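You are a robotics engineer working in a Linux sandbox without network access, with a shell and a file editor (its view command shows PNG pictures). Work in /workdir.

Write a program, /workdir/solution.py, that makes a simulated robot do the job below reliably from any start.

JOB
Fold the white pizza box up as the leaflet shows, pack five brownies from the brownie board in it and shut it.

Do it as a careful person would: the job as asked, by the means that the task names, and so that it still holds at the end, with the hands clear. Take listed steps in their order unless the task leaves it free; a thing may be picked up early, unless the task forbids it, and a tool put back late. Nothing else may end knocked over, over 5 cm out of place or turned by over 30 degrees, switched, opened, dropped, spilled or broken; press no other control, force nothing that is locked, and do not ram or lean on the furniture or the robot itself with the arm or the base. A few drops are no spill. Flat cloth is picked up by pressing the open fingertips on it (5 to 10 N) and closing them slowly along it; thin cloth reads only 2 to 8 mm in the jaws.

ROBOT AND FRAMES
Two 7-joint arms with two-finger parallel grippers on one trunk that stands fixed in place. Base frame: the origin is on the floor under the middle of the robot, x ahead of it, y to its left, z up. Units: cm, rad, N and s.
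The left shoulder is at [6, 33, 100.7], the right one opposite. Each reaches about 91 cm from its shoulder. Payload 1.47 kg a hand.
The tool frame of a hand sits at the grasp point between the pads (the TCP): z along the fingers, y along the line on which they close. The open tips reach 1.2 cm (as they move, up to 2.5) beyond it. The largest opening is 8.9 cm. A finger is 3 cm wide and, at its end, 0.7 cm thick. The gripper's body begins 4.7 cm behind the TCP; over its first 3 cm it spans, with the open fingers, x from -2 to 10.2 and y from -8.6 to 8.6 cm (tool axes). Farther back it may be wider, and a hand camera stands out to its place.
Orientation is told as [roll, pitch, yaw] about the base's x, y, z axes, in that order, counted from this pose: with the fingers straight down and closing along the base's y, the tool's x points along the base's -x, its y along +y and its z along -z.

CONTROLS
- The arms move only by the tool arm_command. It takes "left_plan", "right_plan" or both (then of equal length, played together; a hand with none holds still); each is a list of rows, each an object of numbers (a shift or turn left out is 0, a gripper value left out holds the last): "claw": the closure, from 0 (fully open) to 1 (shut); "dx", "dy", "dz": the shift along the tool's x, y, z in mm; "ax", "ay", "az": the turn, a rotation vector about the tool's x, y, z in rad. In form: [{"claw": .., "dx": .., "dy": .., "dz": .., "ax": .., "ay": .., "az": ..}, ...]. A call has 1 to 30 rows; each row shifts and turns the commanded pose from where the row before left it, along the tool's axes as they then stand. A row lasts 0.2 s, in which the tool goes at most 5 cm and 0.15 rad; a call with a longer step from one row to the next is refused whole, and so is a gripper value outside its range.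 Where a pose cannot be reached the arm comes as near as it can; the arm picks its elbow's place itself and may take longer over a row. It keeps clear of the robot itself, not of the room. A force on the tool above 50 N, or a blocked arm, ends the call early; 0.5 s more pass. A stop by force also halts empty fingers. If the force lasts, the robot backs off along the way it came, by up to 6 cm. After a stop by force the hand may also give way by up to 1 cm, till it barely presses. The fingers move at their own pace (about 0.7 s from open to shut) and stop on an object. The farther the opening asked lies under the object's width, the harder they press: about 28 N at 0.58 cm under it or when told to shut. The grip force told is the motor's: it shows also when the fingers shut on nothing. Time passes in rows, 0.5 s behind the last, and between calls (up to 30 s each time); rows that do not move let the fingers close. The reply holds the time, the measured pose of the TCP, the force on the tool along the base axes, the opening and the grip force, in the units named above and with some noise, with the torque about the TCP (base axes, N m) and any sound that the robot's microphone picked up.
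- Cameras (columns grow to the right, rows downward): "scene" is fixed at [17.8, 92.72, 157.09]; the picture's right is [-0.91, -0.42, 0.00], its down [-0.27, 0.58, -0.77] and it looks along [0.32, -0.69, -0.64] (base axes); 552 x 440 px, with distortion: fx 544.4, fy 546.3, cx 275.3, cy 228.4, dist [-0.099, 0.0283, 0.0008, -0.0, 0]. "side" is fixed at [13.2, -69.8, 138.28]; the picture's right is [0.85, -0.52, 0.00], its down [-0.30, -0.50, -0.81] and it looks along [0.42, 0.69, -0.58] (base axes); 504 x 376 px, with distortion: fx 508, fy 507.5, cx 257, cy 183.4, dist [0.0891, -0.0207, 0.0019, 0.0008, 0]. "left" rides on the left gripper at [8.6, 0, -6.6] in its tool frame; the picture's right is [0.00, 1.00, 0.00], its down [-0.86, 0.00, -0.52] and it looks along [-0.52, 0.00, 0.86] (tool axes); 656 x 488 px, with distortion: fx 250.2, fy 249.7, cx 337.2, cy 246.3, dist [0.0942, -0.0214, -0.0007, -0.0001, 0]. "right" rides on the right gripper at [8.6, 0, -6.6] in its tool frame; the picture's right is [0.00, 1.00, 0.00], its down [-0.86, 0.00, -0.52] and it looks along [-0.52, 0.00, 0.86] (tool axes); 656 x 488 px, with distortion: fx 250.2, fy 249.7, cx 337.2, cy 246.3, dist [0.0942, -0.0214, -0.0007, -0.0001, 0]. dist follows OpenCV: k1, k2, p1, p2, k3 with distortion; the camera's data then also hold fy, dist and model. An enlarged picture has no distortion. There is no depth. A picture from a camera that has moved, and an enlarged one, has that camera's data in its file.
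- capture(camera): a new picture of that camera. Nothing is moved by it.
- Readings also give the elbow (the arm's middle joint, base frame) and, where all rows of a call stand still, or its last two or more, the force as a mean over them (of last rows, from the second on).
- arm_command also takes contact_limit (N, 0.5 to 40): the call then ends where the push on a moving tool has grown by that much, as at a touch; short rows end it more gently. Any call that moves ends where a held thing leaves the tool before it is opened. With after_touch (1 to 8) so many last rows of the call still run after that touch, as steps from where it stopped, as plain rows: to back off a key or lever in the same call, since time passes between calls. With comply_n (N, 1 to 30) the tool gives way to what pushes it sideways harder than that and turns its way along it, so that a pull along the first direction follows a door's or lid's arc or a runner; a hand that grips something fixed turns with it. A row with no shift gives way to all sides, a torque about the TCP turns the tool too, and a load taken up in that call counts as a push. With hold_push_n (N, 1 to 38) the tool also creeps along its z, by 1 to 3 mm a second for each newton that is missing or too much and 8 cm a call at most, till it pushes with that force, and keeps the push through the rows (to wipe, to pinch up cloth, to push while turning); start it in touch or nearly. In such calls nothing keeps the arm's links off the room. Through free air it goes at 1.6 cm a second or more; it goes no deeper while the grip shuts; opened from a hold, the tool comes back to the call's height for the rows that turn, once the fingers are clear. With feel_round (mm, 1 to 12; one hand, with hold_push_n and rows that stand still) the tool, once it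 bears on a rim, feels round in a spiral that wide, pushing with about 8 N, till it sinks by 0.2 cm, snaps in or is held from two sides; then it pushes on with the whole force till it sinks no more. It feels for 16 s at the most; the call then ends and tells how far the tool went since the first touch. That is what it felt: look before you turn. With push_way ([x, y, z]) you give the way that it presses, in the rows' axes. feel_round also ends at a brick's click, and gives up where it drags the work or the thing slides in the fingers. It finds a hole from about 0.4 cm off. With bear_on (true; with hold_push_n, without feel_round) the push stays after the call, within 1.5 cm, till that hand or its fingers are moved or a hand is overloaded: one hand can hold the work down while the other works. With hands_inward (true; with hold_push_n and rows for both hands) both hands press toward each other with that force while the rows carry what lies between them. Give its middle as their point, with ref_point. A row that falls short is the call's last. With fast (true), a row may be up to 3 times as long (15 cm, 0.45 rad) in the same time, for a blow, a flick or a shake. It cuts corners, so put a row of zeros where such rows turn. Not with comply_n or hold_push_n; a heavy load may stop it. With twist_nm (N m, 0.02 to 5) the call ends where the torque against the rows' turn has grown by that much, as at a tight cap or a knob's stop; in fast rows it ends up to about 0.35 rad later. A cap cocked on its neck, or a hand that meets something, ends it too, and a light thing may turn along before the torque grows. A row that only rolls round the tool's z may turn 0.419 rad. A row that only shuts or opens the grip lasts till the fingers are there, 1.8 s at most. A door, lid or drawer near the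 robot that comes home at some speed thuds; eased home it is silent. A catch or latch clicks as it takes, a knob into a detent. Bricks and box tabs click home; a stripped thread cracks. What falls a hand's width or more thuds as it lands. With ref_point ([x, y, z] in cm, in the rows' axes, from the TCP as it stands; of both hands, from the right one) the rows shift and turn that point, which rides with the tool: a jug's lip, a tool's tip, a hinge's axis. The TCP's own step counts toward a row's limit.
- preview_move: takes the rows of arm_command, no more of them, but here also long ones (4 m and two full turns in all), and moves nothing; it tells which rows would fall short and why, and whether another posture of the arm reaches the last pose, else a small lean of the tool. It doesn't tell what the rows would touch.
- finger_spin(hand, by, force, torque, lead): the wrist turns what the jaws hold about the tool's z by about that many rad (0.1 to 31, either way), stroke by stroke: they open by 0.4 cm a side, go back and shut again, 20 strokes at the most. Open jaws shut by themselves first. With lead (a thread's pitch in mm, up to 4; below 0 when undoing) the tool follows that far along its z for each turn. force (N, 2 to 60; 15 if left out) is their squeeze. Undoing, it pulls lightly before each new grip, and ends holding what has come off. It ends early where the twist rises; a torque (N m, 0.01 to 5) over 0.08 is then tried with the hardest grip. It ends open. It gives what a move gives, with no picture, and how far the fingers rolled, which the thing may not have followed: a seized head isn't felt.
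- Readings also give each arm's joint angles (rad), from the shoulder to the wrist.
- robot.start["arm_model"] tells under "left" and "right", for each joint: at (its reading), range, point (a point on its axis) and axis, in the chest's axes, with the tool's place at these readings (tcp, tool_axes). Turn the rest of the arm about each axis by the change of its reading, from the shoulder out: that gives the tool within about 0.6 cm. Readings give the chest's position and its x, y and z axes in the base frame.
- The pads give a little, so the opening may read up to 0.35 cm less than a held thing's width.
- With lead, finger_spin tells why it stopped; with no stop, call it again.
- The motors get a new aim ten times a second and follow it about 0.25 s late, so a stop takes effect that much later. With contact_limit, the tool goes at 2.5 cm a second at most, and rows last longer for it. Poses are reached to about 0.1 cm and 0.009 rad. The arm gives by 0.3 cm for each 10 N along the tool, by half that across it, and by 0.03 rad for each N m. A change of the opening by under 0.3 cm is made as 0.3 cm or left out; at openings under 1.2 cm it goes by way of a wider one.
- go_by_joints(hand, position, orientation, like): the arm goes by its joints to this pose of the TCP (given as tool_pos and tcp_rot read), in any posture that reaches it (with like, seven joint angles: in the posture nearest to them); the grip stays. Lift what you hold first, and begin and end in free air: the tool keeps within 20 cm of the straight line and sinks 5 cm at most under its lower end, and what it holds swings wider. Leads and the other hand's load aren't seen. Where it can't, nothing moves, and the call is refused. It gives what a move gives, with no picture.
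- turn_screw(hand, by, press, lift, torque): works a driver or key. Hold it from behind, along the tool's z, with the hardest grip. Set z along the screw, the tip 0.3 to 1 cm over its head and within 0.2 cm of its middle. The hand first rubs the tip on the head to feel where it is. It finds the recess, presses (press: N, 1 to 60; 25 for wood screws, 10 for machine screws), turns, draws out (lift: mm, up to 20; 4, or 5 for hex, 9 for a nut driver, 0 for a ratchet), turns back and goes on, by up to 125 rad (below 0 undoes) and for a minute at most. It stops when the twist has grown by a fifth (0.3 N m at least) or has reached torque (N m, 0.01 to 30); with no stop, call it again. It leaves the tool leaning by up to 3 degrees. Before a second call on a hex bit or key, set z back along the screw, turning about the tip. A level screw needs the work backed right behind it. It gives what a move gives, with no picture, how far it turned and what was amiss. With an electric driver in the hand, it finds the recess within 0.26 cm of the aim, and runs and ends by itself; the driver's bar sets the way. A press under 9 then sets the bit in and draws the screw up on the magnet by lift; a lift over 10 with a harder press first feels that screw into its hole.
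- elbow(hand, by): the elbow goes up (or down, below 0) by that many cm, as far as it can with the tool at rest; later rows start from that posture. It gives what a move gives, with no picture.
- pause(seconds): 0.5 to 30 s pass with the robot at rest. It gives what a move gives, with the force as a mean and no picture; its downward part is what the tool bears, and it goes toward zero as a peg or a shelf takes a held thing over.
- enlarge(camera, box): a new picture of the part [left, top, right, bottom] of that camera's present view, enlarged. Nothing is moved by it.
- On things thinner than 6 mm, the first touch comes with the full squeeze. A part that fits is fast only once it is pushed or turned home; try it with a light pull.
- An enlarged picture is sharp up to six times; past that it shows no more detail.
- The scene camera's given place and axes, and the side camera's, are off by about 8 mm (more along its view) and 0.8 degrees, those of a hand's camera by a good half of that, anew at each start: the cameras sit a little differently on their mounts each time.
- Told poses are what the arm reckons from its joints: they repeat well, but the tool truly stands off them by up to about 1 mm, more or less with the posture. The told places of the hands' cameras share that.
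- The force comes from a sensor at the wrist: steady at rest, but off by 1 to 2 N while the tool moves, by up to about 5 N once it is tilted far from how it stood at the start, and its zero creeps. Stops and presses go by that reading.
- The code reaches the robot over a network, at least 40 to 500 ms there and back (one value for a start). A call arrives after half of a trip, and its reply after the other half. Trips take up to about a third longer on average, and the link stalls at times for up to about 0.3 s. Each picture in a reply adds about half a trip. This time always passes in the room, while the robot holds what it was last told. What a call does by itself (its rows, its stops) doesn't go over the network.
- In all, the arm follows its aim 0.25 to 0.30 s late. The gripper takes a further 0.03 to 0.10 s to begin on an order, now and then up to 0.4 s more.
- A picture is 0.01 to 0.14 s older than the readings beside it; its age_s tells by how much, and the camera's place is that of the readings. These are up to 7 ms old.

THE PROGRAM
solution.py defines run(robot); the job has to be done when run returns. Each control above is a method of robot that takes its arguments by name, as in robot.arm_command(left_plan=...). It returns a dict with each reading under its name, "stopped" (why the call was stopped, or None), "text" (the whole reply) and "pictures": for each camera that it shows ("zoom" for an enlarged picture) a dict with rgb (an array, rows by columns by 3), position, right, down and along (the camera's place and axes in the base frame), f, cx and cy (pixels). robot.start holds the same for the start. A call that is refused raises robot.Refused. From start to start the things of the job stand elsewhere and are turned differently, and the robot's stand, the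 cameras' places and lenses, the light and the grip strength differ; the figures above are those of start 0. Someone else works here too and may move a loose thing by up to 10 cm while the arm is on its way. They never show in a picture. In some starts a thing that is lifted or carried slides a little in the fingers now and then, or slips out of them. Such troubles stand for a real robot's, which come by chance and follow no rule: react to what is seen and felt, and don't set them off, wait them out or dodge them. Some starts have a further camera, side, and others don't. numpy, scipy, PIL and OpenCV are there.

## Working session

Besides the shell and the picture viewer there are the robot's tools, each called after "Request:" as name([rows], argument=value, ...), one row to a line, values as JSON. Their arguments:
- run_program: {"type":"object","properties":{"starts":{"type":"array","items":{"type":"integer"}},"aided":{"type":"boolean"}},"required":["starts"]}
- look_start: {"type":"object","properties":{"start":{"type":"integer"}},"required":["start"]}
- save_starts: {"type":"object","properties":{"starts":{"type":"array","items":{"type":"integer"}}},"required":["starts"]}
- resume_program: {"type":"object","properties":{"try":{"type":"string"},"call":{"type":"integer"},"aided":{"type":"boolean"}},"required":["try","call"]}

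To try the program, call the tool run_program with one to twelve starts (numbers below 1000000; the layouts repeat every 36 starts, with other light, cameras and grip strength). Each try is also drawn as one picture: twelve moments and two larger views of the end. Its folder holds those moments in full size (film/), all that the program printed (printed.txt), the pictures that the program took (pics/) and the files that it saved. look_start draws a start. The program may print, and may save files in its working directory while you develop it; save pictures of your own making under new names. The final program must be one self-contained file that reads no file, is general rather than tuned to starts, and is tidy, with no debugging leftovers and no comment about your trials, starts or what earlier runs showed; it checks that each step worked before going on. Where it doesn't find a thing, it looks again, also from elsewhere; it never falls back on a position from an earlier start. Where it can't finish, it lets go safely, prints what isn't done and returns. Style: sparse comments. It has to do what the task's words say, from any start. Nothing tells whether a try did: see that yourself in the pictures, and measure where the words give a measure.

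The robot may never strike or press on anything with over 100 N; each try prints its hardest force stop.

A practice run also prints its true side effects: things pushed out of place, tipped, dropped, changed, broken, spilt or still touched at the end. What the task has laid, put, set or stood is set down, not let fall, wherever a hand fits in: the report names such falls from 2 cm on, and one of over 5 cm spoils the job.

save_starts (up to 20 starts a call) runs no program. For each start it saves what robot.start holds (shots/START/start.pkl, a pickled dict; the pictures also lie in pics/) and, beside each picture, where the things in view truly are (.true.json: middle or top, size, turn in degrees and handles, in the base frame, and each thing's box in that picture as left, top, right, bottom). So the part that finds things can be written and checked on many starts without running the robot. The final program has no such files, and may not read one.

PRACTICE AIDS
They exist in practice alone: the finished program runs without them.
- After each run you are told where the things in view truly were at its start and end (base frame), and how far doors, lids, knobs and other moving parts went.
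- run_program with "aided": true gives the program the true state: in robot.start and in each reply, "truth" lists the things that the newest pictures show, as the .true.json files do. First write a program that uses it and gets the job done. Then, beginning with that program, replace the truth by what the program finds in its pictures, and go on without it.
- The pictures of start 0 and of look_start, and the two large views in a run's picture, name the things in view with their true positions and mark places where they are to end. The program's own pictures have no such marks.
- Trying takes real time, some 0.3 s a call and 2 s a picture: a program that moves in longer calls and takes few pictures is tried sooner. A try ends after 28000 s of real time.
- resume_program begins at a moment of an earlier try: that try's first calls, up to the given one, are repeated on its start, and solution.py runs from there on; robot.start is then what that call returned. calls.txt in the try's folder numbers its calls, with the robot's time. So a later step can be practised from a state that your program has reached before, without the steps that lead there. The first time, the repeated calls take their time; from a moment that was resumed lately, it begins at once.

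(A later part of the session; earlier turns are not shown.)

```bash
cd /workdir && cat src/job.py
```

```text
def arc(out, angle):
    """The ways along and off a panel that is folded up from lying toward out."""
    return out * cos(angle) + UP * sin(angle), UP * cos(angle) - out * sin(angle)


def on_lid(wall, lid, along, off=0.0):
    """A point of the lid in the box's frame, for given folds of the back wall and the lid."""
    way, normal = arc(EY, wall + lid)
    return vec(0, WALL_Y, CARD / 2) + WALL_HIGH * arc(EY, wall)[0] + along * way + off * normal


def between(start, end, count, reach=1.0):
    return [Frame(start.origin + (end.origin - start.origin) * t, start.yaw + (end.yaw - start.yaw) * t)
            for t in np.linspace(0, reach, count + 1)[1:]]


class Job:
    FLAT_ROOM = np.vstack([block(np.arange(-14, 21), np.arange(-15, 16), [0]),
                           block(np.arange(-9, 10), np.arange(-24, -15), [0]),
                           block(np.arange(-12, 13, 2), np.arange(16, 37, 2), [0])])
    LID_ROOM = np.vstack([block(np.arange(-14, 20), np.arange(-12, 32), [0]),
                          block(np.arange(-8, 9), np.arange(32, 43), [0])])

    def __init__(self, robot):
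        self.robot, self.arms = robot, Arms(robot)
        self.mounts = {hand: np.zeros(6) for hand in HANDS}
        self.whites = {hand: np.ones(3) for hand in HANDS}
        self.box, self.table, self.views = None, None, []

    def at(self, *args, **options):
        return self.box.frame.aim(*args, **options)

    # Looking

    def view(self, hand, reading=None):
        reading = reading or self.robot.capture(camera=hand)
        hands = {h: (*self.arms.pose(h), self.arms.width(h)) for h in HANDS}
        view = View(reading['pictures'][hand], hand, hands, self.mounts[hand])
        view.balance(self.whites[hand])
        return view

    def look(self, yaws, creases=()):
        """Stand the hands off and find the box again; creases: (name, lowest, highest) of uncertain folds."""
        for aside in (0, 4, -4):
            self.arms.move(**{hand: self.arms.nearer(hand, self.at(vec(aside, y, 17) + 3 * tool(yaw)[:, 0], tool(yaw), 0))
                              for hand, y, yaw in zip(HANDS, (17, -15), yaws)})
            for hand in HANDS:
                self.arms.straighten(hand)
            self.views = [self.view(hand) for hand in HANDS]
            if self.box.follow(self.views, creases):
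                return
        raise GiveUp('the box was lost from sight')

    def survey(self):
        """Find the blank, the table's edge and height, and how the hand cameras sit."""
        views = [self.view(hand, self.robot.start) for hand in HANDS]
        if self.arms.where('right')[1] < -30:
            self.arms.move(right=self.arms.here('right', (0, -26 - self.arms.where('right')[1], 0))._replace(axes=tool(30)),
                           left=self.arms.here('left', 8 * EY)._replace(axes=tool(30)))
        for aside in (0, 8, -6, 0):
            above = Frame((48, 8 + aside, USUAL_TABLE))
            for yaw, height in ((90, 23), (180, 19)):
                self.arms.move(left=above.aim((0, 16, height), tool(yaw), 0), right=above.aim((0, -16, height), tool(yaw), 0))
                views += [self.view(hand) for hand in HANDS]
            self.box = Box(Frame((56, 3, USUAL_TABLE)))
            self.box.search(views[-4:], 22, 60)
            if self.calibrate(views, True):
                height = self.feel_height()
                before = Frame((*self.box.frame.origin[:2], height), self.box.frame.yaw)
                self.look((180, 180))
                if np.linalg.norm(self.box.frame.origin[:2] - before.origin[:2]) < 2:
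                    self.box.frame = before
                    self.calibrate(views, False)
                    self.table = TableTop(views, self.box)
                    return
            views = []
        raise GiveUp('the flat box was not found')

    def calibrate(self, views, height):
        for mount in self.mounts.values():
            mount[:] = 0
        self.box.fit(views, height=height, mounts=list(self.mounts.values()))
        for hand in HANDS:
            whites = [white for view in views if view.name == hand and (white := self.box.white(view)) is not None]
            if whites:
                self.whites[hand] = np.median(whites, 0)
        for view in views:
            view.balance(self.whites[view.name])
        return all(seen > 0.5 * total - 8 for seen, total in (self.box.agreement([view]) for view in views))

    def feel_height(self):
        axes = tool(180)
        self.arms.move(right=[self.at((0, -4, 9), axes, 0), self.at((0, -4, 2), axes)], trim=True)
        if not self.arms.move(right=self.at((0, -4, -1.5), axes), step=0.3, touch=3):
            raise GiveUp('the table was not felt')
        self.arms.move(right=self.arms.here('right')._replace(push=-7 * UP), rest=2)
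        height = self.arms.where('right')[2] + 0.01 * self.arms.force('right')[2] - CARD
        self.rise('right')
        return height

    # Small moves

    def rise(self, *hands, height=10):
        self.arms.ease_off()
        ups = {hand: max(height - self.box.frame.local(self.arms.where(hand))[2], 0.5) for hand in hands}
        self.arms.move(**{hand: [self.arms.here(hand, 0.5 * UP), self.arms.here(hand, up * UP)] for hand, up in ups.items()})

    def let_go(self):
        """Open what pinches and draw both hands straight up."""
        self.arms.ease_off()
        widths = {hand: self.arms.width(hand) for hand in HANDS}
        self.arms.move(rest=2, **{hand: self.arms.here(hand, width=width + 1.5 if 0.15 < width < 7 else width)
                                  for hand, width in widths.items()})
        self.rise(*HANDS, height=14)

    def achieve(self, what, done, act, yaws, creases=(), tries=4):
        """Act and look till it is done."""
        for _ in range(tries):
            if done():
                return
            try:
                act()
            except Trouble as trouble:
                print(f'{what}: {trouble}')
                self.let_go()
            self.look(yaws, creases)
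        if not done():
            raise GiveUp(f'could not {what}')

    def hold_down(self, hand, spot, axes, push):
        """Press shut fingertips on the card."""
        place = vec(*spot, CARD + 0.6 * (abs(axes[2, 0]) * PAD + abs(axes[2, 1]) * 0.55))
        self.arms.move(trim=True, **{hand: [self.at(place + 9 * UP, axes, 0), self.at(place + UP, axes)]})
        self.arms.bear_on(hand, self.at(place, axes, push=push))

    def pinch_front(self):
        """The right hand takes the finished front wall."""
        place, axes = vec(0, -9.34, 2.5), tool(180)
        self.arms.move(right=[self.at(place + 7 * UP, axes, 3.5), self.at(place, axes)], trim=True)
        self.arms.move(right=self.at(place, axes, 0), rest=3)
        if not 0.5 < self.arms.width('right') < 1.6:
            raise Trouble('the front wall is not in the fingers')

    def unpinch(self, hand):
        self.arms.move(rest=2, **{hand: self.arms.here(hand, width=3.5)})
        self.rise(hand)

    def side_grip(self, side, angle, width=None, up=0):
        axes = turn(side * EY, 90 - angle) @ tool(90, EY, 35)
        return self.at(vec(side * SIDE_X, 5.5, CARD / 2 + up) + 2.8 * arc(side * EX, angle)[0], axes, width)

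    def pinch_side(self, side, angle):
        rest = self.box.angles[f'{SIDE_NAME[side]} side']
        self.arms.move(left=[self.side_grip(side, rest, 4, up=8), self.side_grip(side, rest)], trim=True)
        self.arms.move(left=self.side_grip(side, angle, 0), rest=3)
        if not 0.12 < self.arms.width('left') < 0.8:
            raise Trouble('the side is not in the fingers')

    # Placing the blank

    def crowding(self, places, needed, liked_y, farthest):
        """How badly places suit the box. The table's edge must not lie right under an edge to be lifted."""
        inset = self.table.inset(places)
        overlap = np.maximum(1.5 - self.table.room(places[:, None] + Frame((0, 0, 0), self.table.yaw).world(needed)), 0)
        astray = np.maximum(7.5 - inset, 0) + np.maximum(np.minimum(inset - 10.5, 17 - inset), 0)
        reach = np.linalg.norm((places - self.arms.shoulder['right'])[:, :2], axis=1)
        strain = np.maximum(places[:, 0] - 55.8, 0) + np.maximum(reach - farthest, 0)
        return (0.1 * overlap.sum(1) + 4 * astray + 2 * strain + 0.2 * np.maximum(10 - inset, 0)
                + 0.03 * (places[:, 0] - 50) ** 2 + 0.01 * (places[:, 1] - liked_y) ** 2)

    def settle(self, needed, liked_y, farthest, shift):
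        places = block(np.arange(36, 62, 0.5), np.arange(-6, 20), [self.box.frame.origin[2]])
        costs = self.crowding(places, needed, liked_y, farthest)
        goal = Frame(places[costs.argmin()], self.table.yaw)

        def placed():
            frame = self.box.frame
            cost = self.crowding(frame.origin[None], needed, liked_y, farthest)[0]
            return abs(frame.yaw - goal.yaw) < 4 and cost < costs.min() + 2

        self.achieve('move the box to a free place', placed, lambda: shift(goal), (180, 180))

    def hold_board(self):
        """Press the open right fingertips on the board, in gaps between the brownies and away from the blank."""
        brownies = self.loose(len(SLOTS))
        if len(brownies) < len(SLOTS):
            raise Trouble('the brownies are not all in sight')
        middle, tip = np.mean([b.origin for b in brownies], 0), (0, 0, tip_reach(FULL_OPEN))
        outline = cv2.convexHull(np.float32([b.origin[:2] for b in brownies]))
        lean = self.least_lean(Frame(middle + 3 * EX))
        pads = block((-PAD, 0, PAD), (-4.8, 4.8), [0])
        shafts = np.vstack([pads, pads - 2 * sin(lean) * EX])

        def room(frame, things):
            return min((np.abs(b.local(frame.world(shafts))[:, :2]).max(1).min() - 2 for b in things), default=9)

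        def merit(frame):
            inside = min(cv2.pointPolygonTest(outline, tuple(p[:2]), True) for p in frame.world(pads))
            return min(inside + 2, room(frame, brownies), 1.2) + 0.1 * np.linalg.norm(frame.origin - self.box.frame.origin)

        places = middle + block(*[np.arange(-4, 4.1, 0.5)] * 2, [0])
        frames = sorted((Frame(place, yaw) for place in places for yaw in range(-90, 90, 10)), key=merit, reverse=True)
        frame = next((f for f in frames if self.arms.stretch('right', self.over(f, lean, 6)) < 0.975), frames[0])
        axes = tool(180, -EX, lean)
        self.arms.move(right=[frame.aim(z * UP, axes, FULL_OPEN, point=tip) for z in (9, 3.2)], trim=True)
        if room(frame, brownies + find_brownies([self.view('right')], frame.origin, 10)) < 0.3:
            raise Trouble('there is no room for the fingers on the board')
        touched = self.arms.move(right=frame.aim(-UP, axes, point=tip), step=0.3, touch=3)
        if not touched or frame.local(self.arms.where('right', tip))[2] > 1 + PAD * sin(lean):
            raise Trouble('the board was not felt')
        self.arms.bear_on('right', self.arms.here('right')._replace(push=-8 * UP))

    def slide_blank(self, goal):
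        """Drag the blank with a fingertip of each hand; if the board lies on it, one hand keeps that in place."""
        axes, start = tool(180), self.box.frame
        ahead = start.world(block(np.arange(-12, 12, 0.5), (-22.2, -21.7), [0]))
        if covered(self.views, ahead[self.table.inset(ahead) > 1.5]) > 0.08:
            self.hold_board()
            spots, press = {'left': vec(0, 8, CARD)}, 25
        else:
            options = {'left': block([-2], np.arange(31, 15, -2), [CARD]), 'right': block([-2], np.arange(-9, -1), [CARD])}
            spots, press = {h: next((s for s in row if self.arms.stretch(h, self.at(s + 8 * UP, axes)) < 0.96), row[-1])
                            for h, row in options.items()}, 15
        self.arms.move(trim=True, **{h: [self.at(s + 8 * UP, axes, 0), self.at(s + 0.8 * UP, axes)] for h, s in spots.items()})
        count = int(max(np.linalg.norm(goal.world(s) - start.world(s)) for s in spots.values()) / 2) + 1
        frames = [start] + between(start, goal, count, 1.17)
        self.arms.move(step=2.5, **{h: [self.at(s, axes)] + [frame.aim(s, axes, push=-press * UP) for frame in frames]
                                    for h, s in spots.items()})
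        self.box.frame = goal
        self.rise(*HANDS)

    def slide_box(self, goal):
        self.pinch_front()
        self.arms.move(right=[frame.aim((0, -9.34, 2.55), tool(180)) for frame in between(self.box.frame, goal, 5)])
        self.box.frame = goal
        self.unpinch('right')

    # Folding

    def fold_up(self, hand, name, along, yaw, top, dwell, spot, holding):
        """Fold a panel up to top degrees with the narrow side of shut fingers; the other hand holds a spot down."""
        panel, out = PANELS[name], PANELS[name].out
        hinge = panel.crease + along * np.abs(np.cross(out, UP))
        length = ((panel.corners - hinge) @ out).max()

        def finger(place, push=(0, 0, 0), lean=0):
            axes = tool(yaw, out, lean)
            return self.at(place, axes, 0, push, narrow_side(axes, -out))

        def move(aims, **options):
            self.arms.move(**{hand: aims}, **options)

        def on_panel(angle, radius=length):
            way, normal = arc(out, angle)
            return hinge + radius * way - CARD / 2 * normal

        def pushing(angle):
            if angle >= 90:
                return finger(on_panel(angle, length - 1.1), 3.5 * arc(out, angle)[1])
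            if overhanging and angle < 48:
                lean = np.interp(angle, (14, 48), (25, 0))
                return finger(on_panel(angle) - 1.6 * arc(out, 90 - lean)[0], 4 * arc(out, angle)[1] - 2 * out, lean)
            place = on_panel(angle)
            place[2] = max(place[2] - 1.1, 0.25)
            return finger(place, -np.interp(angle, (12, 24, 48, 90), (7, 7, 5, 3.5)) * out)

        outside = on_panel(0, length + 0.9)
        overhanging = self.table.inset(self.box.frame.world(on_panel(0))) < -1.6
        flat = self.box.angles[name] < 8 and not overhanging
        self.hold_down(HANDS[hand == 'left'], spot, holding, 9 * out - 33 * UP if flat else 2 * out - 22 * UP)
        move([finger(outside + 7.5 * UP), finger(outside + 0.7 * UP)], trim=True)
        if overhanging:
            move([finger(outside - 1.5 * UP, lean=25), pushing(0)])
        if flat:
            # Only friction can start the edge off the table; once bent, it stays high enough to push.
            def finger_place():
                return self.box.frame.local(self.arms.where(hand, finger(outside).point))

            move(finger(outside - 0.35 * UP), step=0.5, rest=1)
            floor = finger_place()[2] - 0.05 if self.arms.force(hand)[2] > 2 else -0.35
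            edge, firm, extra = on_panel(0), 20, 0
            move(finger(edge + (floor - 0.1) * UP, -3 * out), step=0.8)
            for _ in range(5):
                move(finger(edge + floor * UP, -(firm + extra) * out), step=0.8)
                felt = self.box.frame.axes.T @ self.arms.force(hand)
< truncated lines 288-406 >
...rouble('the inner wall does not come up to the front wall')
        self.arms.move(right=closing(0.95, -1, -8.85, 0.65, 0))
        self.unpinch('left')

    def press_tabs(self):
        axes = tool(270, vec(-0.5, 1, 0), 35)
        self.arms.move(left=[self.at((-4, 6, 13), tool(200), 0), self.at((-6.5, -3, 10), axes), self.at((-6.5, -9.4, 7.2), axes)],
                       trim=True)
        self.arms.clicked = False
        for force in (8, 16, 23, 29, 34, 38, 41, 44):
            self.arms.move(left=self.at((-6.5, -9.4, 5.65), axes, push=-force * UP), step=0.6, rest=1)
            if self.arms.clicked:
                break
        self.arms.move(left=[self.at((-6.5, -9.2, 6.5), axes), self.at((-6.5, -3, 11), axes)])
        self.unpinch('right')

    def lock_front(self):
        def act():
            self.roll_front()
            self.press_tabs()
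            self.box.angles.update({name: 90 for name in CREASES if re.search('side|front', name)})
            self.box.angles.update({'wall top': 80, 'inner wall': 100})

        self.achieve('lock the front wall', lambda: self.arms.clicked and self.box.angles['front wall'] > 84, act,
                     (180, 180), [('front wall', 0, 96)], tries=1)

    def fold_back_ears(self):
        names = {side: f'{word} back ear' for side, word in SIDE_NAME.items()}

        def act():
            self.pinch_front()
            for side, name in names.items():
                if self.box.angles[name] < 84:
                    self.fold_ear('left', side, 1, 270, 90, 158 if self.box.angles[name] < 45 else 166)
                    self.box.angles[name] = 92
            self.unpinch('right')

        self.achieve('fold the back ears in', lambda: all(self.box.angles[name] >= 84 for name in names.values()), act,
                     (180, 180), [(name, 0, 120) for name in names.values()])

    def fold_on_lid(self, name, along, yaw, top, dwell):
        axes, out = tool(180, -EY, 32), PANELS[name].out
        self.arms.move(left=self.at((13 * out[0], 30, 14), tool(yaw)), right=self.at((-3 * out[0], 14, 12), axes))
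        self.fold_up('left', name, along, yaw, top, dwell, (-3 * out[0], 22), axes)
        self.rise('right')
        self.arms.move(left=self.at((8 * out[0], 30, 15), tool(yaw)), right=self.at((0, 0, 15), tool(180)))

    def fold_flap(self):
        """The flap is creased only lightly: its spring against the front wall keeps the lid shut."""
        self.achieve('fold the flap up', lambda: self.box.angles['flap'] > 36,
                     lambda: self.fold_on_lid('flap', 0, 270, 92, 0.5), (180, 180), [('flap', 0, 75)])

    def fold_wing(self, side):
        name = f'{SIDE_NAME[side]} wing'
        self.achieve(f'fold the {name} up', lambda: self.box.angles[name] > 87,
                     lambda: self.fold_on_lid(name, 25.5, 0, 162, 5), (20, 180), [(name, 0, 111)])

    def raise_back(self):
        flap = self.box.angles['flap'] + 5

        def by_flap(angle, width=None, off=0):
            way = arc(EY, angle + flap)[0]
            return self.at(on_lid(angle, 0, FLAP_Y - LID_Y) + (2.2 + off) * way, turn(EX, angle + flap - 90) @ tool(180), width)

        def act():
            self.pinch_front()
            rest = self.box.angles['back wall']
            self.arms.move(left=[self.at((0, 34, 16), tool(180)), by_flap(rest, 3, 7), by_flap(rest)])
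            self.arms.move(left=by_flap(rest, 0), rest=3)
            self.arms.move(left=[by_flap(a) for a in np.linspace(rest, 65, 8)[1:]], step=3.5)
            self.arms.wait(2)
            self.arms.move(left=[by_flap(a) for a in (52, 39, 26)], step=3.5)
            self.arms.move(left=by_flap(26, 3.5), rest=3)
            self.arms.move(left=by_flap(24, off=6))
            self.box.angles.update({'back wall': 18, 'lid': -1})
            self.unpinch('right')

        self.achieve('raise the back wall', lambda: self.box.angles['back wall'] > 9, act, (180, 180), [('back wall', 0, 45)])

    # Packing

    def look_down(self, x, y):
        """The right camera's view of a place; the wrist stays well out and tilts to it."""
        lean = np.clip(1.5 * (x - 60), -16, 24)
        self.arms.move(right=Frame((56, y, self.box.frame.origin[2])).aim((27 * sin(lean), 0, 20), tool(180, -EX, lean), 0))
        self.arms.straighten('right')
        return self.view('right')

    def in_box(self, brownie, margin=0):
        return np.abs(self.box.frame.local(brownie.origin)[:2]).max() < SIDE_X - 1.5 + margin

    def packed(self, expected):
        """The brownies that lie in the box."""
        views = []
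        for spot in ((3, -2, 0), (-3, 4, 0), (8, -7, 0)):
            views.append(self.look_down(*self.box.frame.world(spot)[:2]))
            if len(views) == 1 and not self.box.follow(views):
                self.look((180, 180))
                continue
            found = [b for b in find_brownies(views, self.box.frame.origin + CARD * UP, 11) if self.in_box(b)]
            if len(found) >= expected:
                break
        return found

    def loose(self, wanted, empty=()):
        """The brownies that lie outside the box; empty: places where a close look showed none."""
        origin, views = self.box.frame.origin, []
        edge = origin[0] - self.table.inset(origin)
        for ahead, y in ((30, -28), (14, -28), (20, -12), (40, -22), (20, -37), (8, -20), (20, 2)):
            views.append(self.look_down(edge + ahead, y))
            found = [b for b in find_brownies(views, vec(edge + 25, -22, origin[2] + BOARD), 38)
                     if self.table.inset(b.origin) > 0 and not self.in_box(b, 2)
                     and all(np.linalg.norm(b.origin - place) > 2 for place in empty)]
            if len(found) >= wanted:
                break
        return found

    def free_slot(self, packed):
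        """A place in the box with room for a brownie and the fingers."""
        for slot in [*SLOTS, *block((6.2, -6.2, 4, -4, 2, -2, 0), (5, -4, 0.5), [0])[:, :2]]:
            half = [2 * (abs(cos(b.yaw - self.box.frame.yaw)) + abs(sin(b.yaw - self.box.frame.yaw))) for b in packed]
            if all((np.abs(self.box.frame.local(b.origin)[:2] - slot) > (2.2 + h, 3.4 + h)).any() for b, h in zip(packed, half)):
                return Frame(self.box.frame.world((*slot, CARD)), self.box.frame.yaw)
        raise GiveUp('there is no room for another brownie')

    @staticmethod
    def over(frame, lean, height, width=None):
        """Fingers square to a frame and leant about their closing line, their lowest corners at a height."""
        return frame.aim((0.3 * sin(lean), 0, height + PAD * sin(lean)), tool(180, -EX, lean), width)

    def least_lean(self, frame):
        return next((lean for lean in range(0, 50, 4) if self.arms.stretch('right', self.over(frame, lean, 6)) < 0.965), 50)

    def grasp(self, brownie):
        """The frame and the lean with which to take a brownie."""
        frame = Frame(brownie.origin, (brownie.yaw + 45) % 90 - 45)
        return frame, self.least_lean(frame)

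    def look_closely(self, brownie):
        """The brownie as the right camera shows it from close above, or None."""
        view = self.view('right')
        ring = brownie.world([(3.6 * cos(a), 3.6 * sin(a), 0) for a in range(0, 360, 10)])
        level = self.box.frame.origin[2] + BOARD * (covered([view], ring) > 0.3)
        near = [b for b in find_brownies([view], vec(*brownie.origin[:2], level), 14) if not self.in_box(b, 2)]
        return min(near, key=lambda b: np.linalg.norm(b.origin - brownie.origin), default=None)

    def holds_brownie(self):
        """The squeeze is hardly above the reading's noise, so a low reading is taken again."""
        readings = [self.arms.grip('right')]
        while readings[0] < 1 and len(readings) < 4:
            self.arms.wait(0.5)
            readings.append(self.arms.grip('right'))
        return np.mean(readings) > 0.55

    def take(self, brownie):
        """Come down with two close looks and grip gently. Returns the frame and the lean of the grasp."""
        for _ in range(3):
            frame, lean = self.grasp(brownie)
            self.arms.move(right=self.over(frame, lean, 11, 6))
            for height, slack in ((6, 2), (2.7, 0.7)):
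                self.arms.move(right=self.over(frame, lean, height), trim=True)
                brownie = self.look_closely(brownie)
                if brownie is None:
                    return None
                if np.linalg.norm(brownie.origin - frame.origin) > slack:
                    break
                frame = self.grasp(brownie)[0]
            else:
                if self.arms.move(right=[self.over(frame, lean, z) for z in (2.3, 0.35)], step=0.4, touch=4):
                    raise Trouble('something is in the way of the fingers')
                self.arms.move(right=self.over(frame, lean, 0.35, 3.55), rest=4)
                return frame, lean
            self.rise('right')
        raise Trouble('the brownie does not lie as it seemed')

    def carry(self, source, lean, target):
        clear = WALL_HIGH + 1.4
        for aim in (self.over(source, lean, 1.5), self.over(source, lean, clear + target.origin[2] - source.origin[2]),
                    self.over(target, lean, clear), self.over(target, lean, 2.6)):
            self.arms.move(right=aim, step=3)
            if not self.holds_brownie():
                raise Trouble('the brownie is not in the fingers')
        self.arms.move(right=self.over(target, lean, 0.4), step=0.5, touch=4)
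        if target.local(self.arms.where('right'))[2] > 1.5 + PAD * sin(lean):
            self.arms.move(right=[self.over(target, lean, clear), self.over(source, lean, clear), self.over(source, lean, 0.4)], step=3)
            raise Trouble('something is in the way of the brownie')
        self.arms.move(right=self.arms.here('right', width=4.9), rest=2)
        self.arms.move(right=self.over(target, lean, 9))

    def pack(self):
        """The farthest brownie goes first and to the far side, where the hand has room to lean."""
        carried, empty = 0, []
        for _ in range(14):
            packed = self.packed(carried)
            missing = len(SLOTS) - min(carried, len(packed))
            loose = self.loose(missing, empty) if missing else []
            if not loose:
                if len(packed) >= len(SLOTS):
                    return
                if not empty:
                    break
                empty.clear()
                continue
            brownie, slot = max(loose, key=lambda b: b.origin[0]), self.free_slot(packed)
            try:
                if grasp := self.take(brownie):
                    self.carry(*grasp, slot)
                    carried += 1
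                else:
                    empty.append(brownie.origin)
                    self.rise('right')
            except Trouble as trouble:
                print(f'pack a brownie: {trouble}')
                self.let_go()
        raise GiveUp('could not pack five brownies')

    # Shutting

    def shut_lid(self):
        def right(y, z, lean, press=0):
            axes = tool(90, -EY, lean)
            return self.at((0, y, z), axes, 6, -press * UP, narrow_side(axes, EY, 6))

        def left(place, lean=19, press=0):
            axes = tool(270, EY, lean)
            return self.at(place, axes, 0, -press * UP, narrow_side(axes, -EY))

        def under_edge(wall, lean):
            return left(on_lid(wall, 0, FLAP_Y - LID_Y, -CARD / 2) - 3 * vec(0, sin(lean), cos(lean)), lean)

        def outside(lid, along, press=0, wall=90):
            return left(on_lid(wall, lid, along, -CARD / 2), press=press)

        move = self.arms.move
        rest = self.box.angles['back wall']
        edge = on_lid(rest, 0, FLAP_Y - LID_Y)
        low = max(edge[2] - 3.5, 0.5)
        move(right=[right(-13, 12, 10), right(-11.5, 8, 30), right(-10.6, 3, 30), right(-9.85, 3, 30)],
             left=[left((0, 38, 18), 10), left((0, 39, low + 7), 35), left((0, 37, low + 2), 35), left((0, edge[1] + 0.5, low), 35)])
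        move(left=[under_edge(wall, lean) for wall, lean in ((12, 35), (25, 35), (35, 30), (45, 25), (55, 20), (65, 19))
                   if wall > rest], step=3)
        move(left=[outside(0, 15, wall=75), outside(0, 14, wall=89), outside(15, 14), outside(25, 14)], step=3)
        move(left=[outside(lid, 14) for lid in (35, 45, 55, 65, 71)], step=2)
        move(left=[outside(71, t) for t in (10, 6, 4)] + [outside(71, 2.6, 4), outside(71, 2, 15)], step=1.5)
        move(right=[right(-12.8, 4, 25), right(-12.6, 7.4, 10)], step=2)
        move(right=[right(y, z, 10) for y, z in ((-11, 7.3), (-10.2, 6.6), (-9.3, 6.1), (-8.4, 5.9))], step=0.5)
        move(right=right(-8.4, 5.65, 10, 8), rest=2)
        move(left=[outside(71, 3, 3), outside(71, 12)], step=2)
        for lid in (74, 77, 80, 83):
            move(left=outside(lid, 12))
        move(right=[right(-8.6, 6.2, 10), right(-12, 9, 15), right(-15, 13, 10)])
        move(left=[outside(88, 12), outside(90, 12, 8)], step=0.5)
        self.arms.wait(4)
        self.box.angles.update({'back wall': 90, 'lid': 90, 'flap': 88, 'near wing': 90, 'far wing': 90})
        self.rise('left', height=12)

    def shut(self):
        self.achieve('shut the lid', lambda: self.box.angles['back wall'] + self.box.angles['lid'] > 175, self.shut_lid,
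                     (180, 180), [('lid', 0, 96)], tries=1)

    def steps(self):
        return [('find the flat box', self.survey),
                ('lay it out', lambda: self.settle(self.FLAT_ROOM, 10, 68, self.slide_blank)),
                ('near side up', lambda: self.fold_side(-1)),
                ('far side up', lambda: self.fold_side(1)),
                ('near front ear in', lambda: self.fold_front_ear(-1)),
                ('far front ear in', lambda: self.fold_front_ear(1)),
                ('edge of the front up', self.bend_inner_wall),
                ('front wall up and locked', self.lock_front),
                ('make room for the lid', lambda: self.settle(self.LID_ROOM, 1, 62, self.slide_box)),
                ('back ears in', self.fold_back_ears),
                ('flap up', self.fold_flap),
                ('near wing up', lambda: self.fold_wing(-1)),
                ('far wing up', lambda: self.fold_wing(1)),
                ('back wall up', self.raise_back),
                ('pack five brownies', self.pack),
                ('shut the lid', self.shut)]


def run(robot):
    job = Job(robot)
    steps = job.steps()
    for index, (_, step) in enumerate(steps):
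        try:
            step()
        except (GiveUp, Trouble, robot.Refused) as reason:
            print(f'Stopped: {reason}. Not done:', ', '.join(name for name, _ in steps[index:]))
            try:
                job.let_go()
            except (Trouble, robot.Refused):
                print('The hands could not be drawn clear.')
            return
    print('The box is folded, holds five brownies and is shut.')
```

```bash
cd /workdir && sed -n 280,412p src/job.py
```

```text
            move(finger(outside - 0.35 * UP), step=0.5, rest=1)
            floor = finger_place()[2] - 0.05 if self.arms.force(hand)[2] > 2 else -0.35
            edge, firm, extra = on_panel(0), 20, 0
            move(finger(edge + (floor - 0.1) * UP, -3 * out), step=0.8)
            for _ in range(5):
                move(finger(edge + floor * UP, -(firm + extra) * out), step=0.8)
                felt = self.box.frame.axes.T @ self.arms.force(hand)
                edge = edge + (finger_place() - edge) @ out * out
                if length - (edge - hinge) @ out > 1.5:
                    raise Trouble(f'the edge of the {name} was not felt')
                missing = firm - felt @ out + 0.4 * max(felt[2], 0)
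                if abs(missing) < 3 and felt[2] < 5:
                    break
                extra = np.clip(extra + 0.6 * missing, -4, 4)
                floor += 0.04 * max(felt[2] - 2, 0)
            hinge = hinge + edge - on_panel(0)
            for angle in (5, 12, 20, 31):
                way, normal = arc(out, angle)
                move(finger(on_panel(angle) + floor * UP, min(angle / 2, 5.5) * normal - (firm + extra) * way), step=0.25)
                thrust = self.arms.force(hand) @ self.box.frame.axes @ way
                if thrust < 5:
                    raise Trouble(f'the {name} slipped off the finger')
                extra = np.clip(extra + firm - thrust, -6, 12)
            if top < 55:
                move(finger(on_panel(top) + (floor - 0.2) * UP, -7 * out), step=0.6, rest=4)
                move([finger(outside + z * UP) for z in (3, 9)])
                return
            move([finger(on_panel(30) + 1.6 * out), finger(on_panel(0, length + 1) + 0.2 * UP)])
        angles = [a for a in (14, 24, 36, 48, 60, 75, 90, 106, 122, 138, 152) if a < top - 5] + [top]
        move([pushing(a) for a in angles])
        self.arms.wait(dwell)
        self.box.angles[name] = 0.6 * (top - 8)
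        back = [finger(on_panel(a, length - 1.1)) for a in (135, 110, 85, 65) if a < top]
        move(back + [finger(on_panel(0, length + 0.8) + z * UP) for z in (3.5, 8)])

    def fold_side(self, side):
        name = f'{SIDE_NAME[side]} side'

        def act():
            self.arms.move(left=self.at((side * 13, 8, 13), tool(0)), right=self.at((-5 * side, -7, 11), tool(180, -EY, 35)))
            self.fold_up('left', name, 1.5 if side > 0 else 0, 0, 145, 4, (-5 * side, -1), tool(180, -EY, 35))
            self.box.angles[name] = 79
            self.rise('right')

        self.achieve(f'fold the {name} up', lambda: self.box.angles[name] > 71, act, (20, 180), [(name, 0, 93)])

    def fold_ear(self, hand, side, end, yaw, upright, top):
        """Sweep shut fingers round an ear's crease."""
        axes, (way, inward) = tool(yaw), arc(side * EX, upright)
        hinge = vec(side * SIDE_X, end * EAR_Y, CARD / 2) + 3.6 * way

        def behind(angle, gap=0, up=0):
            along, off = end * EY * cos(angle) + inward * sin(angle), inward * cos(angle) - end * EY * sin(angle)
            gap += CARD / 2 + PAD * abs(off @ axes[:, 0]) + 1.1 * abs(off @ axes[:, 1])
            return self.at((*(hinge + 3.6 * along - gap * off)[:2], 3 + up), axes, 0)

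        self.arms.move(trim=True, **{hand: [behind(0, 1, 7), behind(0, 1)]})
        self.arms.move(step=2, **{hand: [behind(a) for a in np.linspace(0, top, 11)]})
        self.arms.wait(4)
        self.arms.move(**{hand: [behind(top - 25), behind(top - 50), behind(80), behind(80, up=7)]})

    def fold_front_ear(self, side):
        name = f'{SIDE_NAME[side]} front ear'

        def act():
            self.pinch_side(side, 85)
            self.fold_ear('right', side, -1, 90, 85, 152 if self.box.angles[name] < 45 else 160)
            self.box.angles[name] = 88
            self.unpinch('left')

        self.achieve(f'fold the {name} in', lambda: self.box.angles[name] > 76, act, (20, 90), [(name, 0, 114)])

    def bend_inner_wall(self):
        """Raise the front's free edge a little, so that open fingers can get at it."""
        def act():
            self.arms.move(left=self.at((0, -6, 12), tool(0, EY, 30)), right=self.at((0, -23, 12), tool(90)))
            self.fold_up('right', 'inner wall', 0, 90, 47, 0, (0, -12.6), tool(0, EY, 30))
            self.box.angles.update({'wall top': 1, 'inner wall': 12})
            self.rise('left')

        self.achieve('raise the edge of the front', lambda: self.box.angles['wall top'] + self.box.angles['inner wall'] > 8,
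                     act, (20, 90), [('inner wall', 0, 45)])

    def straddle(self, y, z, outside, lead=0):
        """Open right hand: one fingertip at y, z to push the front, the other outside the near side to right it."""
        tilt = np.degrees(np.arcsin(np.clip((z - 3.4) / FULL_OPEN, 0, 1)))
        axes = turn(UP, -np.degrees(np.arcsin(lead / FULL_OPEN / cos(tilt)))) @ tool(90, -EX, tilt)
        pin, reach = axes @ (0, -4.6, 1.2), max((axes @ (x, FULL_OPEN / 2, 1.2))[0] for x in (-1.4, 1.4))
        return self.at((-outside - reach, y - pin[1], z - pin[2]), axes, FULL_OPEN, point=(0, 0, 0))

    def roll_front(self):
        """Front wall up and inner wall over, with both sides held upright so that it passes between them."""
        self.pinch_side(1, 80)
        self.arms.move(right=[self.straddle(-23, 9, 11.3)._replace(axes=self.box.frame.axes @ tool(90)),
                              self.straddle(-22.8, 0.3, 11.3)], trim=True)
        rising = ((-21.55, 0.3, 0), (-21.15, 0.9, 0), (-20.5, 2.6, 0), (-19.3, 4.6, 0.5), (-17.5, 6.5, 1.5),
                  (-15.35, 7.9, 2.2), (-13.05, 8.5, 2.8), (-10.65, 8.6, 3))
        self.arms.move(right=[self.straddle(y, z, 11.3, lead) for y, z, lead in rising], step=1.5)
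        self.arms.move(right=self.straddle(-10.7, 7.6, 9.3, 3), left=self.side_grip(1, 89), step=1)
        # Pushed close above the wall's top, the lower of the two creases there gives first.
        for y, z, lead, push in ((-9.95, 7.3, 3, (0, 8, -3)), (-9.3, 6.75, 3, (0, 8, -5)), (-8.8, 6.0, 2.5, (0, 5, -7)),
                                 (-6.2, 5.9, 1, (0, 2, -3)), (-5.7, 4.8, 0, (0, 0, -7)), (-5.9, 4.1, 0, (0, 0, -7))):
            aim = self.straddle(y, z, 9.3, lead)
            self.arms.move(right=aim._replace(push=self.box.frame.axes @ push), step=0.8)
            if np.linalg.norm(self.arms.force('right')) > 25:
                raise Trouble('the inner wall is caught')

        def swung(angle):
            axes = tool(90 + angle)
            nearest = min((axes @ (x, -y, 1.2))[1] for x in (-PAD, PAD) for y in (4.45, 5.1))
            return self.at((-3.5 - (axes @ (0, -4.7, 1.2))[0], -7.3 - nearest, 5.0), axes, point=(0, 0, 0))

        def closing(width, x, y, z, asked=None, push=0):
            return self.at((x, y, z), tool(180), width if asked is None else asked, -push * EY,
                           (0, -width / 2, tip_reach(width)))

        self.arms.move(right=[swung(a) for a in range(0, 91, 15)], step=2)
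        for args in ((5, -3, -7.2, 3.4), (3.2, -2, -7.1, 2.3), (3, -1.2, -7, 0.6)):
            self.arms.move(right=closing(*args), rest=2)
        for push in (0, 4, 8, 12, 12, 16, 16):
            width = max(self.arms.width('right') - 0.8, 0.95)
            self.arms.move(right=closing(width, -1, -9.8 + width, 0.65, 0, push), rest=5)
            if self.arms.width('right') < 1.15:
                break
        else:
            raise Trouble('the inner wall does not come up to the front wall')
        self.arms.move(right=closing(0.95, -1, -8.85, 0.65, 0))
        self.unpinch('left')

    def press_tabs(self):
        axes = tool(270, vec(-0.5, 1, 0), 35)
        self.arms.move(left=[self.at((-4, 6, 13), tool(200), 0), self.at((-6.5, -3, 10), axes), self.at((-6.5, -9.4, 7.2), axes)],
```

```bash
cd /workdir && cat src/geo.py src/arms.py
```

```text
"""Fold the pizza box, pack five brownies in it and shut it."""
import re
from typing import NamedTuple

import cv2
import numpy as np
from scipy import ndimage
from scipy.optimize import least_squares
from scipy.spatial.transform import Rotation

HANDS = ('left', 'right')
EX, EY, UP = np.eye(3)
FINGERS_DOWN = np.diag([-1.0, 1.0, -1.0])
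FULL_OPEN = 8.9
TIP = np.array([0, 0, 2.5])
PAD = 1.45
CARD = 0.3
BROWNIE = np.array([4.0, 4.0, 1.8])
BOARD = 1.0
SLOTS = ((5, 3.8), (3, -3), (0, 3.8), (-3, -3), (-5, 3.8))
USUAL_TABLE = 74.0


class Trouble(Exception):
    """A step went wrong and may be tried again."""


class GiveUp(Exception):
    """The job can't be finished."""


def vec(*values):
    return np.array(values, float)


def sin(degrees):
    return np.sin(np.radians(degrees))


def cos(degrees):
    return np.cos(np.radians(degrees))


def unit(v):
    return v / np.linalg.norm(v, axis=-1, keepdims=True)


def spin(rotation_vector):
    return Rotation.from_rotvec(rotation_vector).as_matrix()


def turn(axis, degrees):
    return spin(unit(axis) * np.radians(degrees))


def tool(yaw, toward=EY, lean=0.0):
    """Tool axes: fingers down, turned by yaw, the wrist then leant over toward a side."""
    return turn(np.cross(UP, toward), lean) @ turn(UP, yaw) @ FINGERS_DOWN


def tip_reach(width):
    return TIP[2] + 1.13 * (np.sqrt(30.25 - (width / 2 - 1) ** 2) - 5.41)


def narrow_side(axes, way, width=0.0):
    """The point on the narrow side of the fingertips that faces a way."""
    return vec(PAD * np.sign(axes[:, 0] @ way), 0, tip_reach(width))


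class Aim(NamedTuple):
    """Where a point of the tool is to be, and with what force it is to push there."""
    place: np.ndarray
    axes: np.ndarray
    width: float
    push: np.ndarray
    point: np.ndarray


class Frame:
    """A level frame on the table."""

    def __init__(self, origin, yaw=0.0):
        self.origin, self.yaw, self.axes = np.array(origin, float), yaw, turn(UP, yaw)

    def world(self, points):
        return self.origin + np.asarray(points, float) @ self.axes.T

    def local(self, points):
        return (np.asarray(points, float) - self.origin) @ self.axes

    def aim(self, place, axes, width=None, push=(0, 0, 0), point=TIP):
        return Aim(self.world(place), self.axes @ axes, width, self.axes @ push, np.asarray(point, float))


# The blank, from the middle of its base: X across it, Y toward the lid.
SIDE_X, WALL_Y, EAR_Y, WALL_HIGH = 9.15, 9.66, 9.33, 5.12
LID_X, LID_Y, FLAP_Y, FRONT_END = 8.73, 14.77, 33.1, -20.4
WING_HIGH, FLAP_HIGH = 4.42, 4.3


def blank_panels():
    """name: (parent, point on the crease, way out from the crease, outline)"""
    def both(half):
        return half + [(-x, y) for x, y in half[::-1]]

    panels = {
        'base': (None, None, None, both([(SIDE_X, -WALL_Y), (SIDE_X, WALL_Y)])),
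        'front wall': ('base', (0, -WALL_Y), -EY, both([(9.25, -14.78), (9.25, -WALL_Y)])),
        'wall top': ('front wall', (0, -14.78), -EY, both([(8.9, -15.43), (8.9, -14.78)])),
        'inner wall': ('wall top', (0, -15.43), -EY, both([(8.6, FRONT_END), (8.9, -15.43)])),
        'back wall': ('base', (0, WALL_Y), EY, both([(9.25, WALL_Y), (9.25, LID_Y)])),
        'lid': ('back wall', (0, LID_Y), EY, both([(8.8, LID_Y), (8.8, FLAP_Y)])),
        'flap': ('lid', (0, FLAP_Y), EY, both([(8.3, FLAP_Y), (7.1, FLAP_Y + FLAP_HIGH)])),
    }
    ear = [(9.45, EAR_Y), (14.1, EAR_Y), (14.1, 13.25), (13.1, 15.27), (9.45, 15.27)]
    side = [(SIDE_X, -EAR_Y), (14.28, -EAR_Y), (14.28, EAR_Y), (SIDE_X, EAR_Y)]
    wing = [(LID_X, 15.4), (9.6, 15.6), (10.5, 16.15), (11.4, 17.15), (12.15, 18.4), (13.05, 20.1),
            (13.05, 30.8), (LID_X, 32.47)]
    tab = [(3.2, -20.7), (6.7, -20.7), (6.7, FRONT_END), (3.2, FRONT_END)]
    for s, word in ((-1, 'near'), (1, 'far')):
        panels[f'{word} side'] = ('base', (s * SIDE_X, 0), s * EX, np.multiply(side, (s, 1)))
        panels[f'{word} front ear'] = (f'{word} side', (0, -EAR_Y), -EY, np.multiply(ear, (s, -1)))
        panels[f'{word} back ear'] = (f'{word} side', (0, EAR_Y), EY, np.multiply(ear, (s, 1)))
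        panels[f'{word} wing'] = ('lid', (s * LID_X, 0), s * EX, np.multiply(wing, (s, 1)))
        panels[f'{word} tab'] = ('inner wall', None, None, np.multiply(tab, (s, 1)))
    return panels


class Panel:
    def __init__(self, parent, crease, out, outline):
        self.parent, self.out = parent, out
        self.crease = None if crease is None else vec(*crease, CARD / 2)
        self.corners = np.array([(x, y, CARD / 2) for x, y in outline])
        ends = np.roll(self.corners, -1, 0)
        normals = np.cross(unit(ends - self.corners), UP)
        normals *= np.sign(((self.corners - self.corners.mean(0)) * normals).sum(1))[:, None]
        self.normals, self.bounds = normals, (normals * self.corners).sum(1)
        rim = [(a + (b - a) * (k + 0.5) / n, normal)
               for a, b, normal in zip(self.corners, ends, normals)
               for n in [int(np.linalg.norm(b - a) / 0.9)] for k in range(n)]
        self.rim, self.rim_out = map(np.array, zip(*rim))

    def covers(self, points):
        return (points @ self.normals.T <= self.bounds + 1e-6).all(-1)


PANELS = {name: Panel(*spec) for name, spec in blank_panels().items()}
CREASES = [name for name, panel in PANELS.items() if panel.crease is not None]
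SIDE_NAME = {-1: 'near', 1: 'far'}


def lineage(name):
    return [] if name is None else [name] + lineage(PANELS[name].parent)


def folded(frame, angles):
    """Rotation and shift that take each panel from the flat blank into the base frame."""
    placed = {None: (frame.axes, frame.origin)}
    for name, panel in PANELS.items():
        axes, shift = placed[panel.parent]
        if panel.crease is not None:
            fold = turn(np.cross(panel.out, UP), angles[name])
            axes, shift = axes @ fold, shift + axes @ (panel.crease - fold @ panel.crease)
        placed[name] = axes, shift
    del placed[None]
    return placed


def to_state(place, axes):
    """A pose as six numbers: the place, the tilt about x and y, and the yaw."""
    side = np.cross(-UP, axes[:, 2])
    tilt = side / max(np.linalg.norm(side), 1e-9) * np.arccos(np.clip(-axes[2, 2], -1, 1))
    level = spin(-tilt) @ axes @ FINGERS_DOWN
    return vec(*place, *tilt[:2], (np.arctan2(level[1, 0], level[0, 0]) + np.pi / 4) % (2 * np.pi) - np.pi / 4)


def state_axes(state):
    return spin(vec(*state[3:5], 0)) @ spin(state[5] * UP) @ FINGERS_DOWN


def row_between(start, end):
    axes = state_axes(start)
    shift = 10 * (end[:3] - start[:3]) @ axes
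    twist = Rotation.from_matrix(axes.T @ state_axes(end)).as_rotvec()
    return dict(zip(('dx', 'dy', 'dz', 'ax', 'ay', 'az'), map(float, np.r_[shift.round(4), twist.round(6)])))


class Arms:
    """Takes the hands through aims, allowing for how the arms give under a push."""
    JOINT_GIVE = vec(0.68, 0.56, 1.64, 1.5, 2.1, 1.5, 2.8) * 1e-3
    MOST_GIVE = 2.9

    def __init__(self, robot):
        self.robot, self.reading, self.model = robot, robot.start, robot.start['arm_model']
        self.shoulder = {h: np.add(self.model[h]['point'][0], robot.start['chest position']) for h in HANDS}
        self.bias = {h: np.zeros(3) for h in HANDS}
        self.zero = {h: np.zeros(3) for h in HANDS}
        self.state = {h: self.measured(h) for h in HANDS}
        self.clicked = False
        self.bearing_ways = {}

    def pose(self, hand):
        axes = Rotation.from_euler('xyz', self.reading[hand + '_tcp_rot']).as_matrix() @ FINGERS_DOWN
        return np.array(self.reading[hand + '_tool_pos'], float), axes

    def where(self, hand, point=TIP):
        place, axes = self.pose(hand)
        return place + axes @ point

    def force(self, hand):
        return self.reading[hand + '_force'] - self.zero[hand]

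    def width(self, hand):
        return self.reading[hand + '_width']

    def grip(self, hand):
        return self.reading[hand + '_grip_force']

    def bearing(self, hand, place):
        return np.arctan2(*(place - self.shoulder[hand])[1::-1])

    def measured(self, hand):
        """The present state, its yaw counted within the last joint's one turn."""
        state = to_state(*self.pose(hand))
        roll = self.reading[hand + '_joint angles'][6] * (1 if hand == 'left' else -1)
        state[5] += 2 * np.pi * np.round((self.bearing(hand, state[:3]) + np.pi + roll - state[5]) / (2 * np.pi))
        return state

    def straighten(self, hand):
        """Close to its shoulder an arm's posture wanders till the elbow swings out; set it upright again."""
        angles, sign = self.reading[hand + '_joint angles'], 1 if hand == 'right' else -1
        state = self.measured(hand)
        bearing = self.bearing(hand, state[:3])
        if abs(angles[0] - sign * bearing) > 0.6:
            like = [sign * bearing, 0.2, 0, angles[3], 0, angles[5], sign * (bearing + np.pi - state[5])]
            try:
                self.reading = self.robot.go_by_joints(hand=hand, position=self.reading[hand + '_tool_pos'], like=list(map(float, like)),
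                                                       orientation=self.reading[hand + '_tcp_rot'])
            except self.robot.Refused:
                return
            self.state[hand] = self.measured(hand)

    def stretch(self, hand, aim):
        """The part of its full length that the arm needs for an aim."""
        points = np.array(self.model[hand]['point'])
        full = np.linalg.norm(points[3] - points[0]) + np.linalg.norm(points[4] - points[3])
        wrist = (self.model[hand]['tcp'] - points[4]) @ np.array(self.model[hand]['tool_axes']).T
        way = (aim.place - self.shoulder[hand]) @ aim.axes - aim.point
        return np.hypot(np.linalg.norm(way[:2]) - np.linalg.norm(wrist[:2]), way[2] - abs(wrist[2])) / full

    def nearer(self, hand, aim):
        """The aim, drawn back toward the shoulder till it is within easy reach."""
        while self.stretch(hand, aim) > 0.95:
            aim = aim._replace(place=aim.place + unit((self.shoulder[hand] - aim.place) * (1, 1, 0)))
        return aim

    def jacobian(self, hand):
        model, axes, shift, joints = self.model[hand], np.eye(3), np.zeros(3), []
        for axis, point, then, now in zip(model['axis'], model['point'], model['at'],
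                                          self.reading[hand + '_joint angles']):
            axis, point = axes @ unit(np.array(axis)), axes @ point + shift
            joints.append((axis, point))
            rotation = spin(axis * (now - then))
            axes, shift = rotation @ axes, rotation @ (shift - point) + point
        tcp = axes @ model['tcp'] + shift
        return np.array([np.r_[np.cross(axis, tcp - point) / 100, axis] for axis, point in joints]).T

    def give(self, hand, aim):
        """Shift and turn by which the arm yields to an aim's push."""
        along = aim.axes[:, 2] * (aim.axes[:, 2] @ aim.push)
        moment, jacobian = np.cross(aim.axes @ aim.point / 100, aim.push), self.jacobian(hand)
        give = jacobian @ (self.JOINT_GIVE * (np.r_[aim.push, moment] @ jacobian))
        return np.r_[100 * give[:3] + 0.034 * along + 0.0125 * (aim.push - along), give[3:] + 0.019 * moment]

    def goal(self, hand, aim):
        give = self.give(hand, aim)
        give /= max(1, np.linalg.norm(give[:3]) / self.MOST_GIVE)
        state = to_state(aim.place - aim.axes @ aim.point + give[:3] + self.bias[hand], spin(give[3:]) @ aim.axes)
        state[5] = np.clip(state[5], *(self.bearing(hand, state[:3]) + np.radians([9, 351])))
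        return state

    def bear_on(self, hand, aim):
        """Press with an aim's full push, also while the other hand works."""
        self.move(step=0.7, **{hand: [aim._replace(push=0 * aim.push), aim._replace(push=0.6 * aim.push)]})
        give = self.give(hand, aim)[:3]
        way = self.bearing_ways[hand] = unit(give)
        push = aim.push * min(1, self.MOST_GIVE / np.linalg.norm(give))
        self.reading = self.robot.arm_command(
            **{hand + '_plan': [{'dz': 0.0}] * 8}, bear_on=True, hold_push_n=float((push - self.zero[hand]) @ way),
            push_way=list(map(float, way @ state_axes(self.state[hand]))))
        if self.reading['stopped']:
            raise Trouble(self.reading['stopped'].split(';')[0])

    def ease_off(self):
        """End what bear_on began."""
        while self.bearing_ways:
            hand, way = self.bearing_ways.popitem()
            row = row_between(self.state[hand], self.state[hand] - np.r_[1.8 * way, 0, 0, 0])
            self.reading = self.robot.arm_command(**{hand + '_plan': [row] * 3 + [{'dz': 0.0}]})
            self.state[hand] = self.measured(hand) + np.r_[self.bias[hand], 0, 0, 0]

    def move(self, step=4.5, rest=0, touch=None, trim=False, **plans):
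        """Play each hand's aims, leg by leg together. True if it ended at a touch.

        With trim, the hands that end without a push take their place error and force zero there."""
        plans = {h: plan if isinstance(plan, list) else [plan] for h, plan in plans.items()}
        legs = [{h: plan[min(k, len(plan) - 1)] for h, plan in plans.items()}
                for k in range(max(map(len, plans.values())))]
        legs = [{h: (self.goal(h, aim), aim.width) for h, aim in leg.items()} for leg in legs]
        others = {h: (self.state[h], None) for h in HANDS if h not in plans}
        for _ in range(6):
            why, done = self.play(legs, step, rest + trim, touch)
            if why in (None, 'touch'):
                break
            if why != 'interrupted':
                raise Trouble(why)
            legs = [{**others, **leg} for leg in legs[done:]]
        else:
            raise Trouble('a place could not be reached')
        for hand, plan in plans.items():
            if trim and not why and not plan[-1].push.any():
                self.bias[hand] = np.clip(self.state[hand][:3] - self.pose(hand)[0], -0.5, 0.5)
                self.zero[hand] = np.array(self.reading[hand + '_force'])
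        return why == 'touch'

    def play(self, legs, step, rest, touch):
        """Returns why the rows ended early, if they did, and how many legs were done."""
        path, rows, owner = {h: [self.state[h]] for h in legs[0]}, {h: [] for h in legs[0]}, []
        for index, leg in enumerate(legs):
            gaps = [goal - path[h][-1] for h, (goal, _) in leg.items()]
            count = int(np.ceil(max(max(np.linalg.norm(g[:3]) / step, np.linalg.norm(g[3:]) / 0.136, 0.1) for g in gaps)))
            extra = rest if index == len(legs) - 1 else 0
            owner += [index] * (count + extra)
            for hand, (goal, width) in leg.items():
                states = list(np.linspace(path[hand][-1], goal, count + 1)) + [goal] * extra
                added = [row_between(a, b) for a, b in zip(states, states[1:])]
                if width is not None:
                    added[0]['claw'] = float(np.clip(1 - width / FULL_OPEN, 0, 1))
                path[hand] += states[1:]
                rows[hand] += added
        limit = {'contact_limit': touch} if touch else {}
        for first in range(0, len(owner), 30):
            last = min(first + 30, len(owner))
            self.reading = self.robot.arm_command(**{h + '_plan': r[first:last] for h, r in rows.items()}, **limit)
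            stopped, text = self.reading['stopped'], self.reading['text']
            self.clicked |= bool(re.search(r'heard:.*click', text))
            if stopped and "row's line" in stopped:
                for hand, states in path.items():
                    fine = np.concatenate([np.linspace(a, b, 100) for a, b in zip(states[first:last], states[first + 1:])])
                    self.state[hand] = fine[np.linalg.norm(fine[:, :3] - self.measured(hand)[:3] - self.bias[hand], axis=1).argmin()]
                return 'touch', 0
            if stopped:
                self.state = {h: self.measured(h) for h in HANDS}
                row = re.search(r'row (\d+)', stopped)
                done = owner[min(first + (int(row[1]) if row else 1), last) - 1]
                return 'interrupted' if 'left the tool' in stopped else stopped.split(';')[0], done
            short = re.findall(r'(left|right) hand out of reach', text)
            for hand in path:
                self.state[hand] = self.measured(hand) if hand in short else path[hand][last]
            if short:
                return 'interrupted', owner[last - 1]
        return None, len(legs)

    def here(self, hand, shift=(0, 0, 0), width=None):
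        """An aim near the present pose, without a push."""
        return Aim(self.where(hand) + shift, self.pose(hand)[1], width, np.zeros(3), TIP)

    def wait(self, seconds):
        self.reading = self.robot.pause(seconds=seconds)
```

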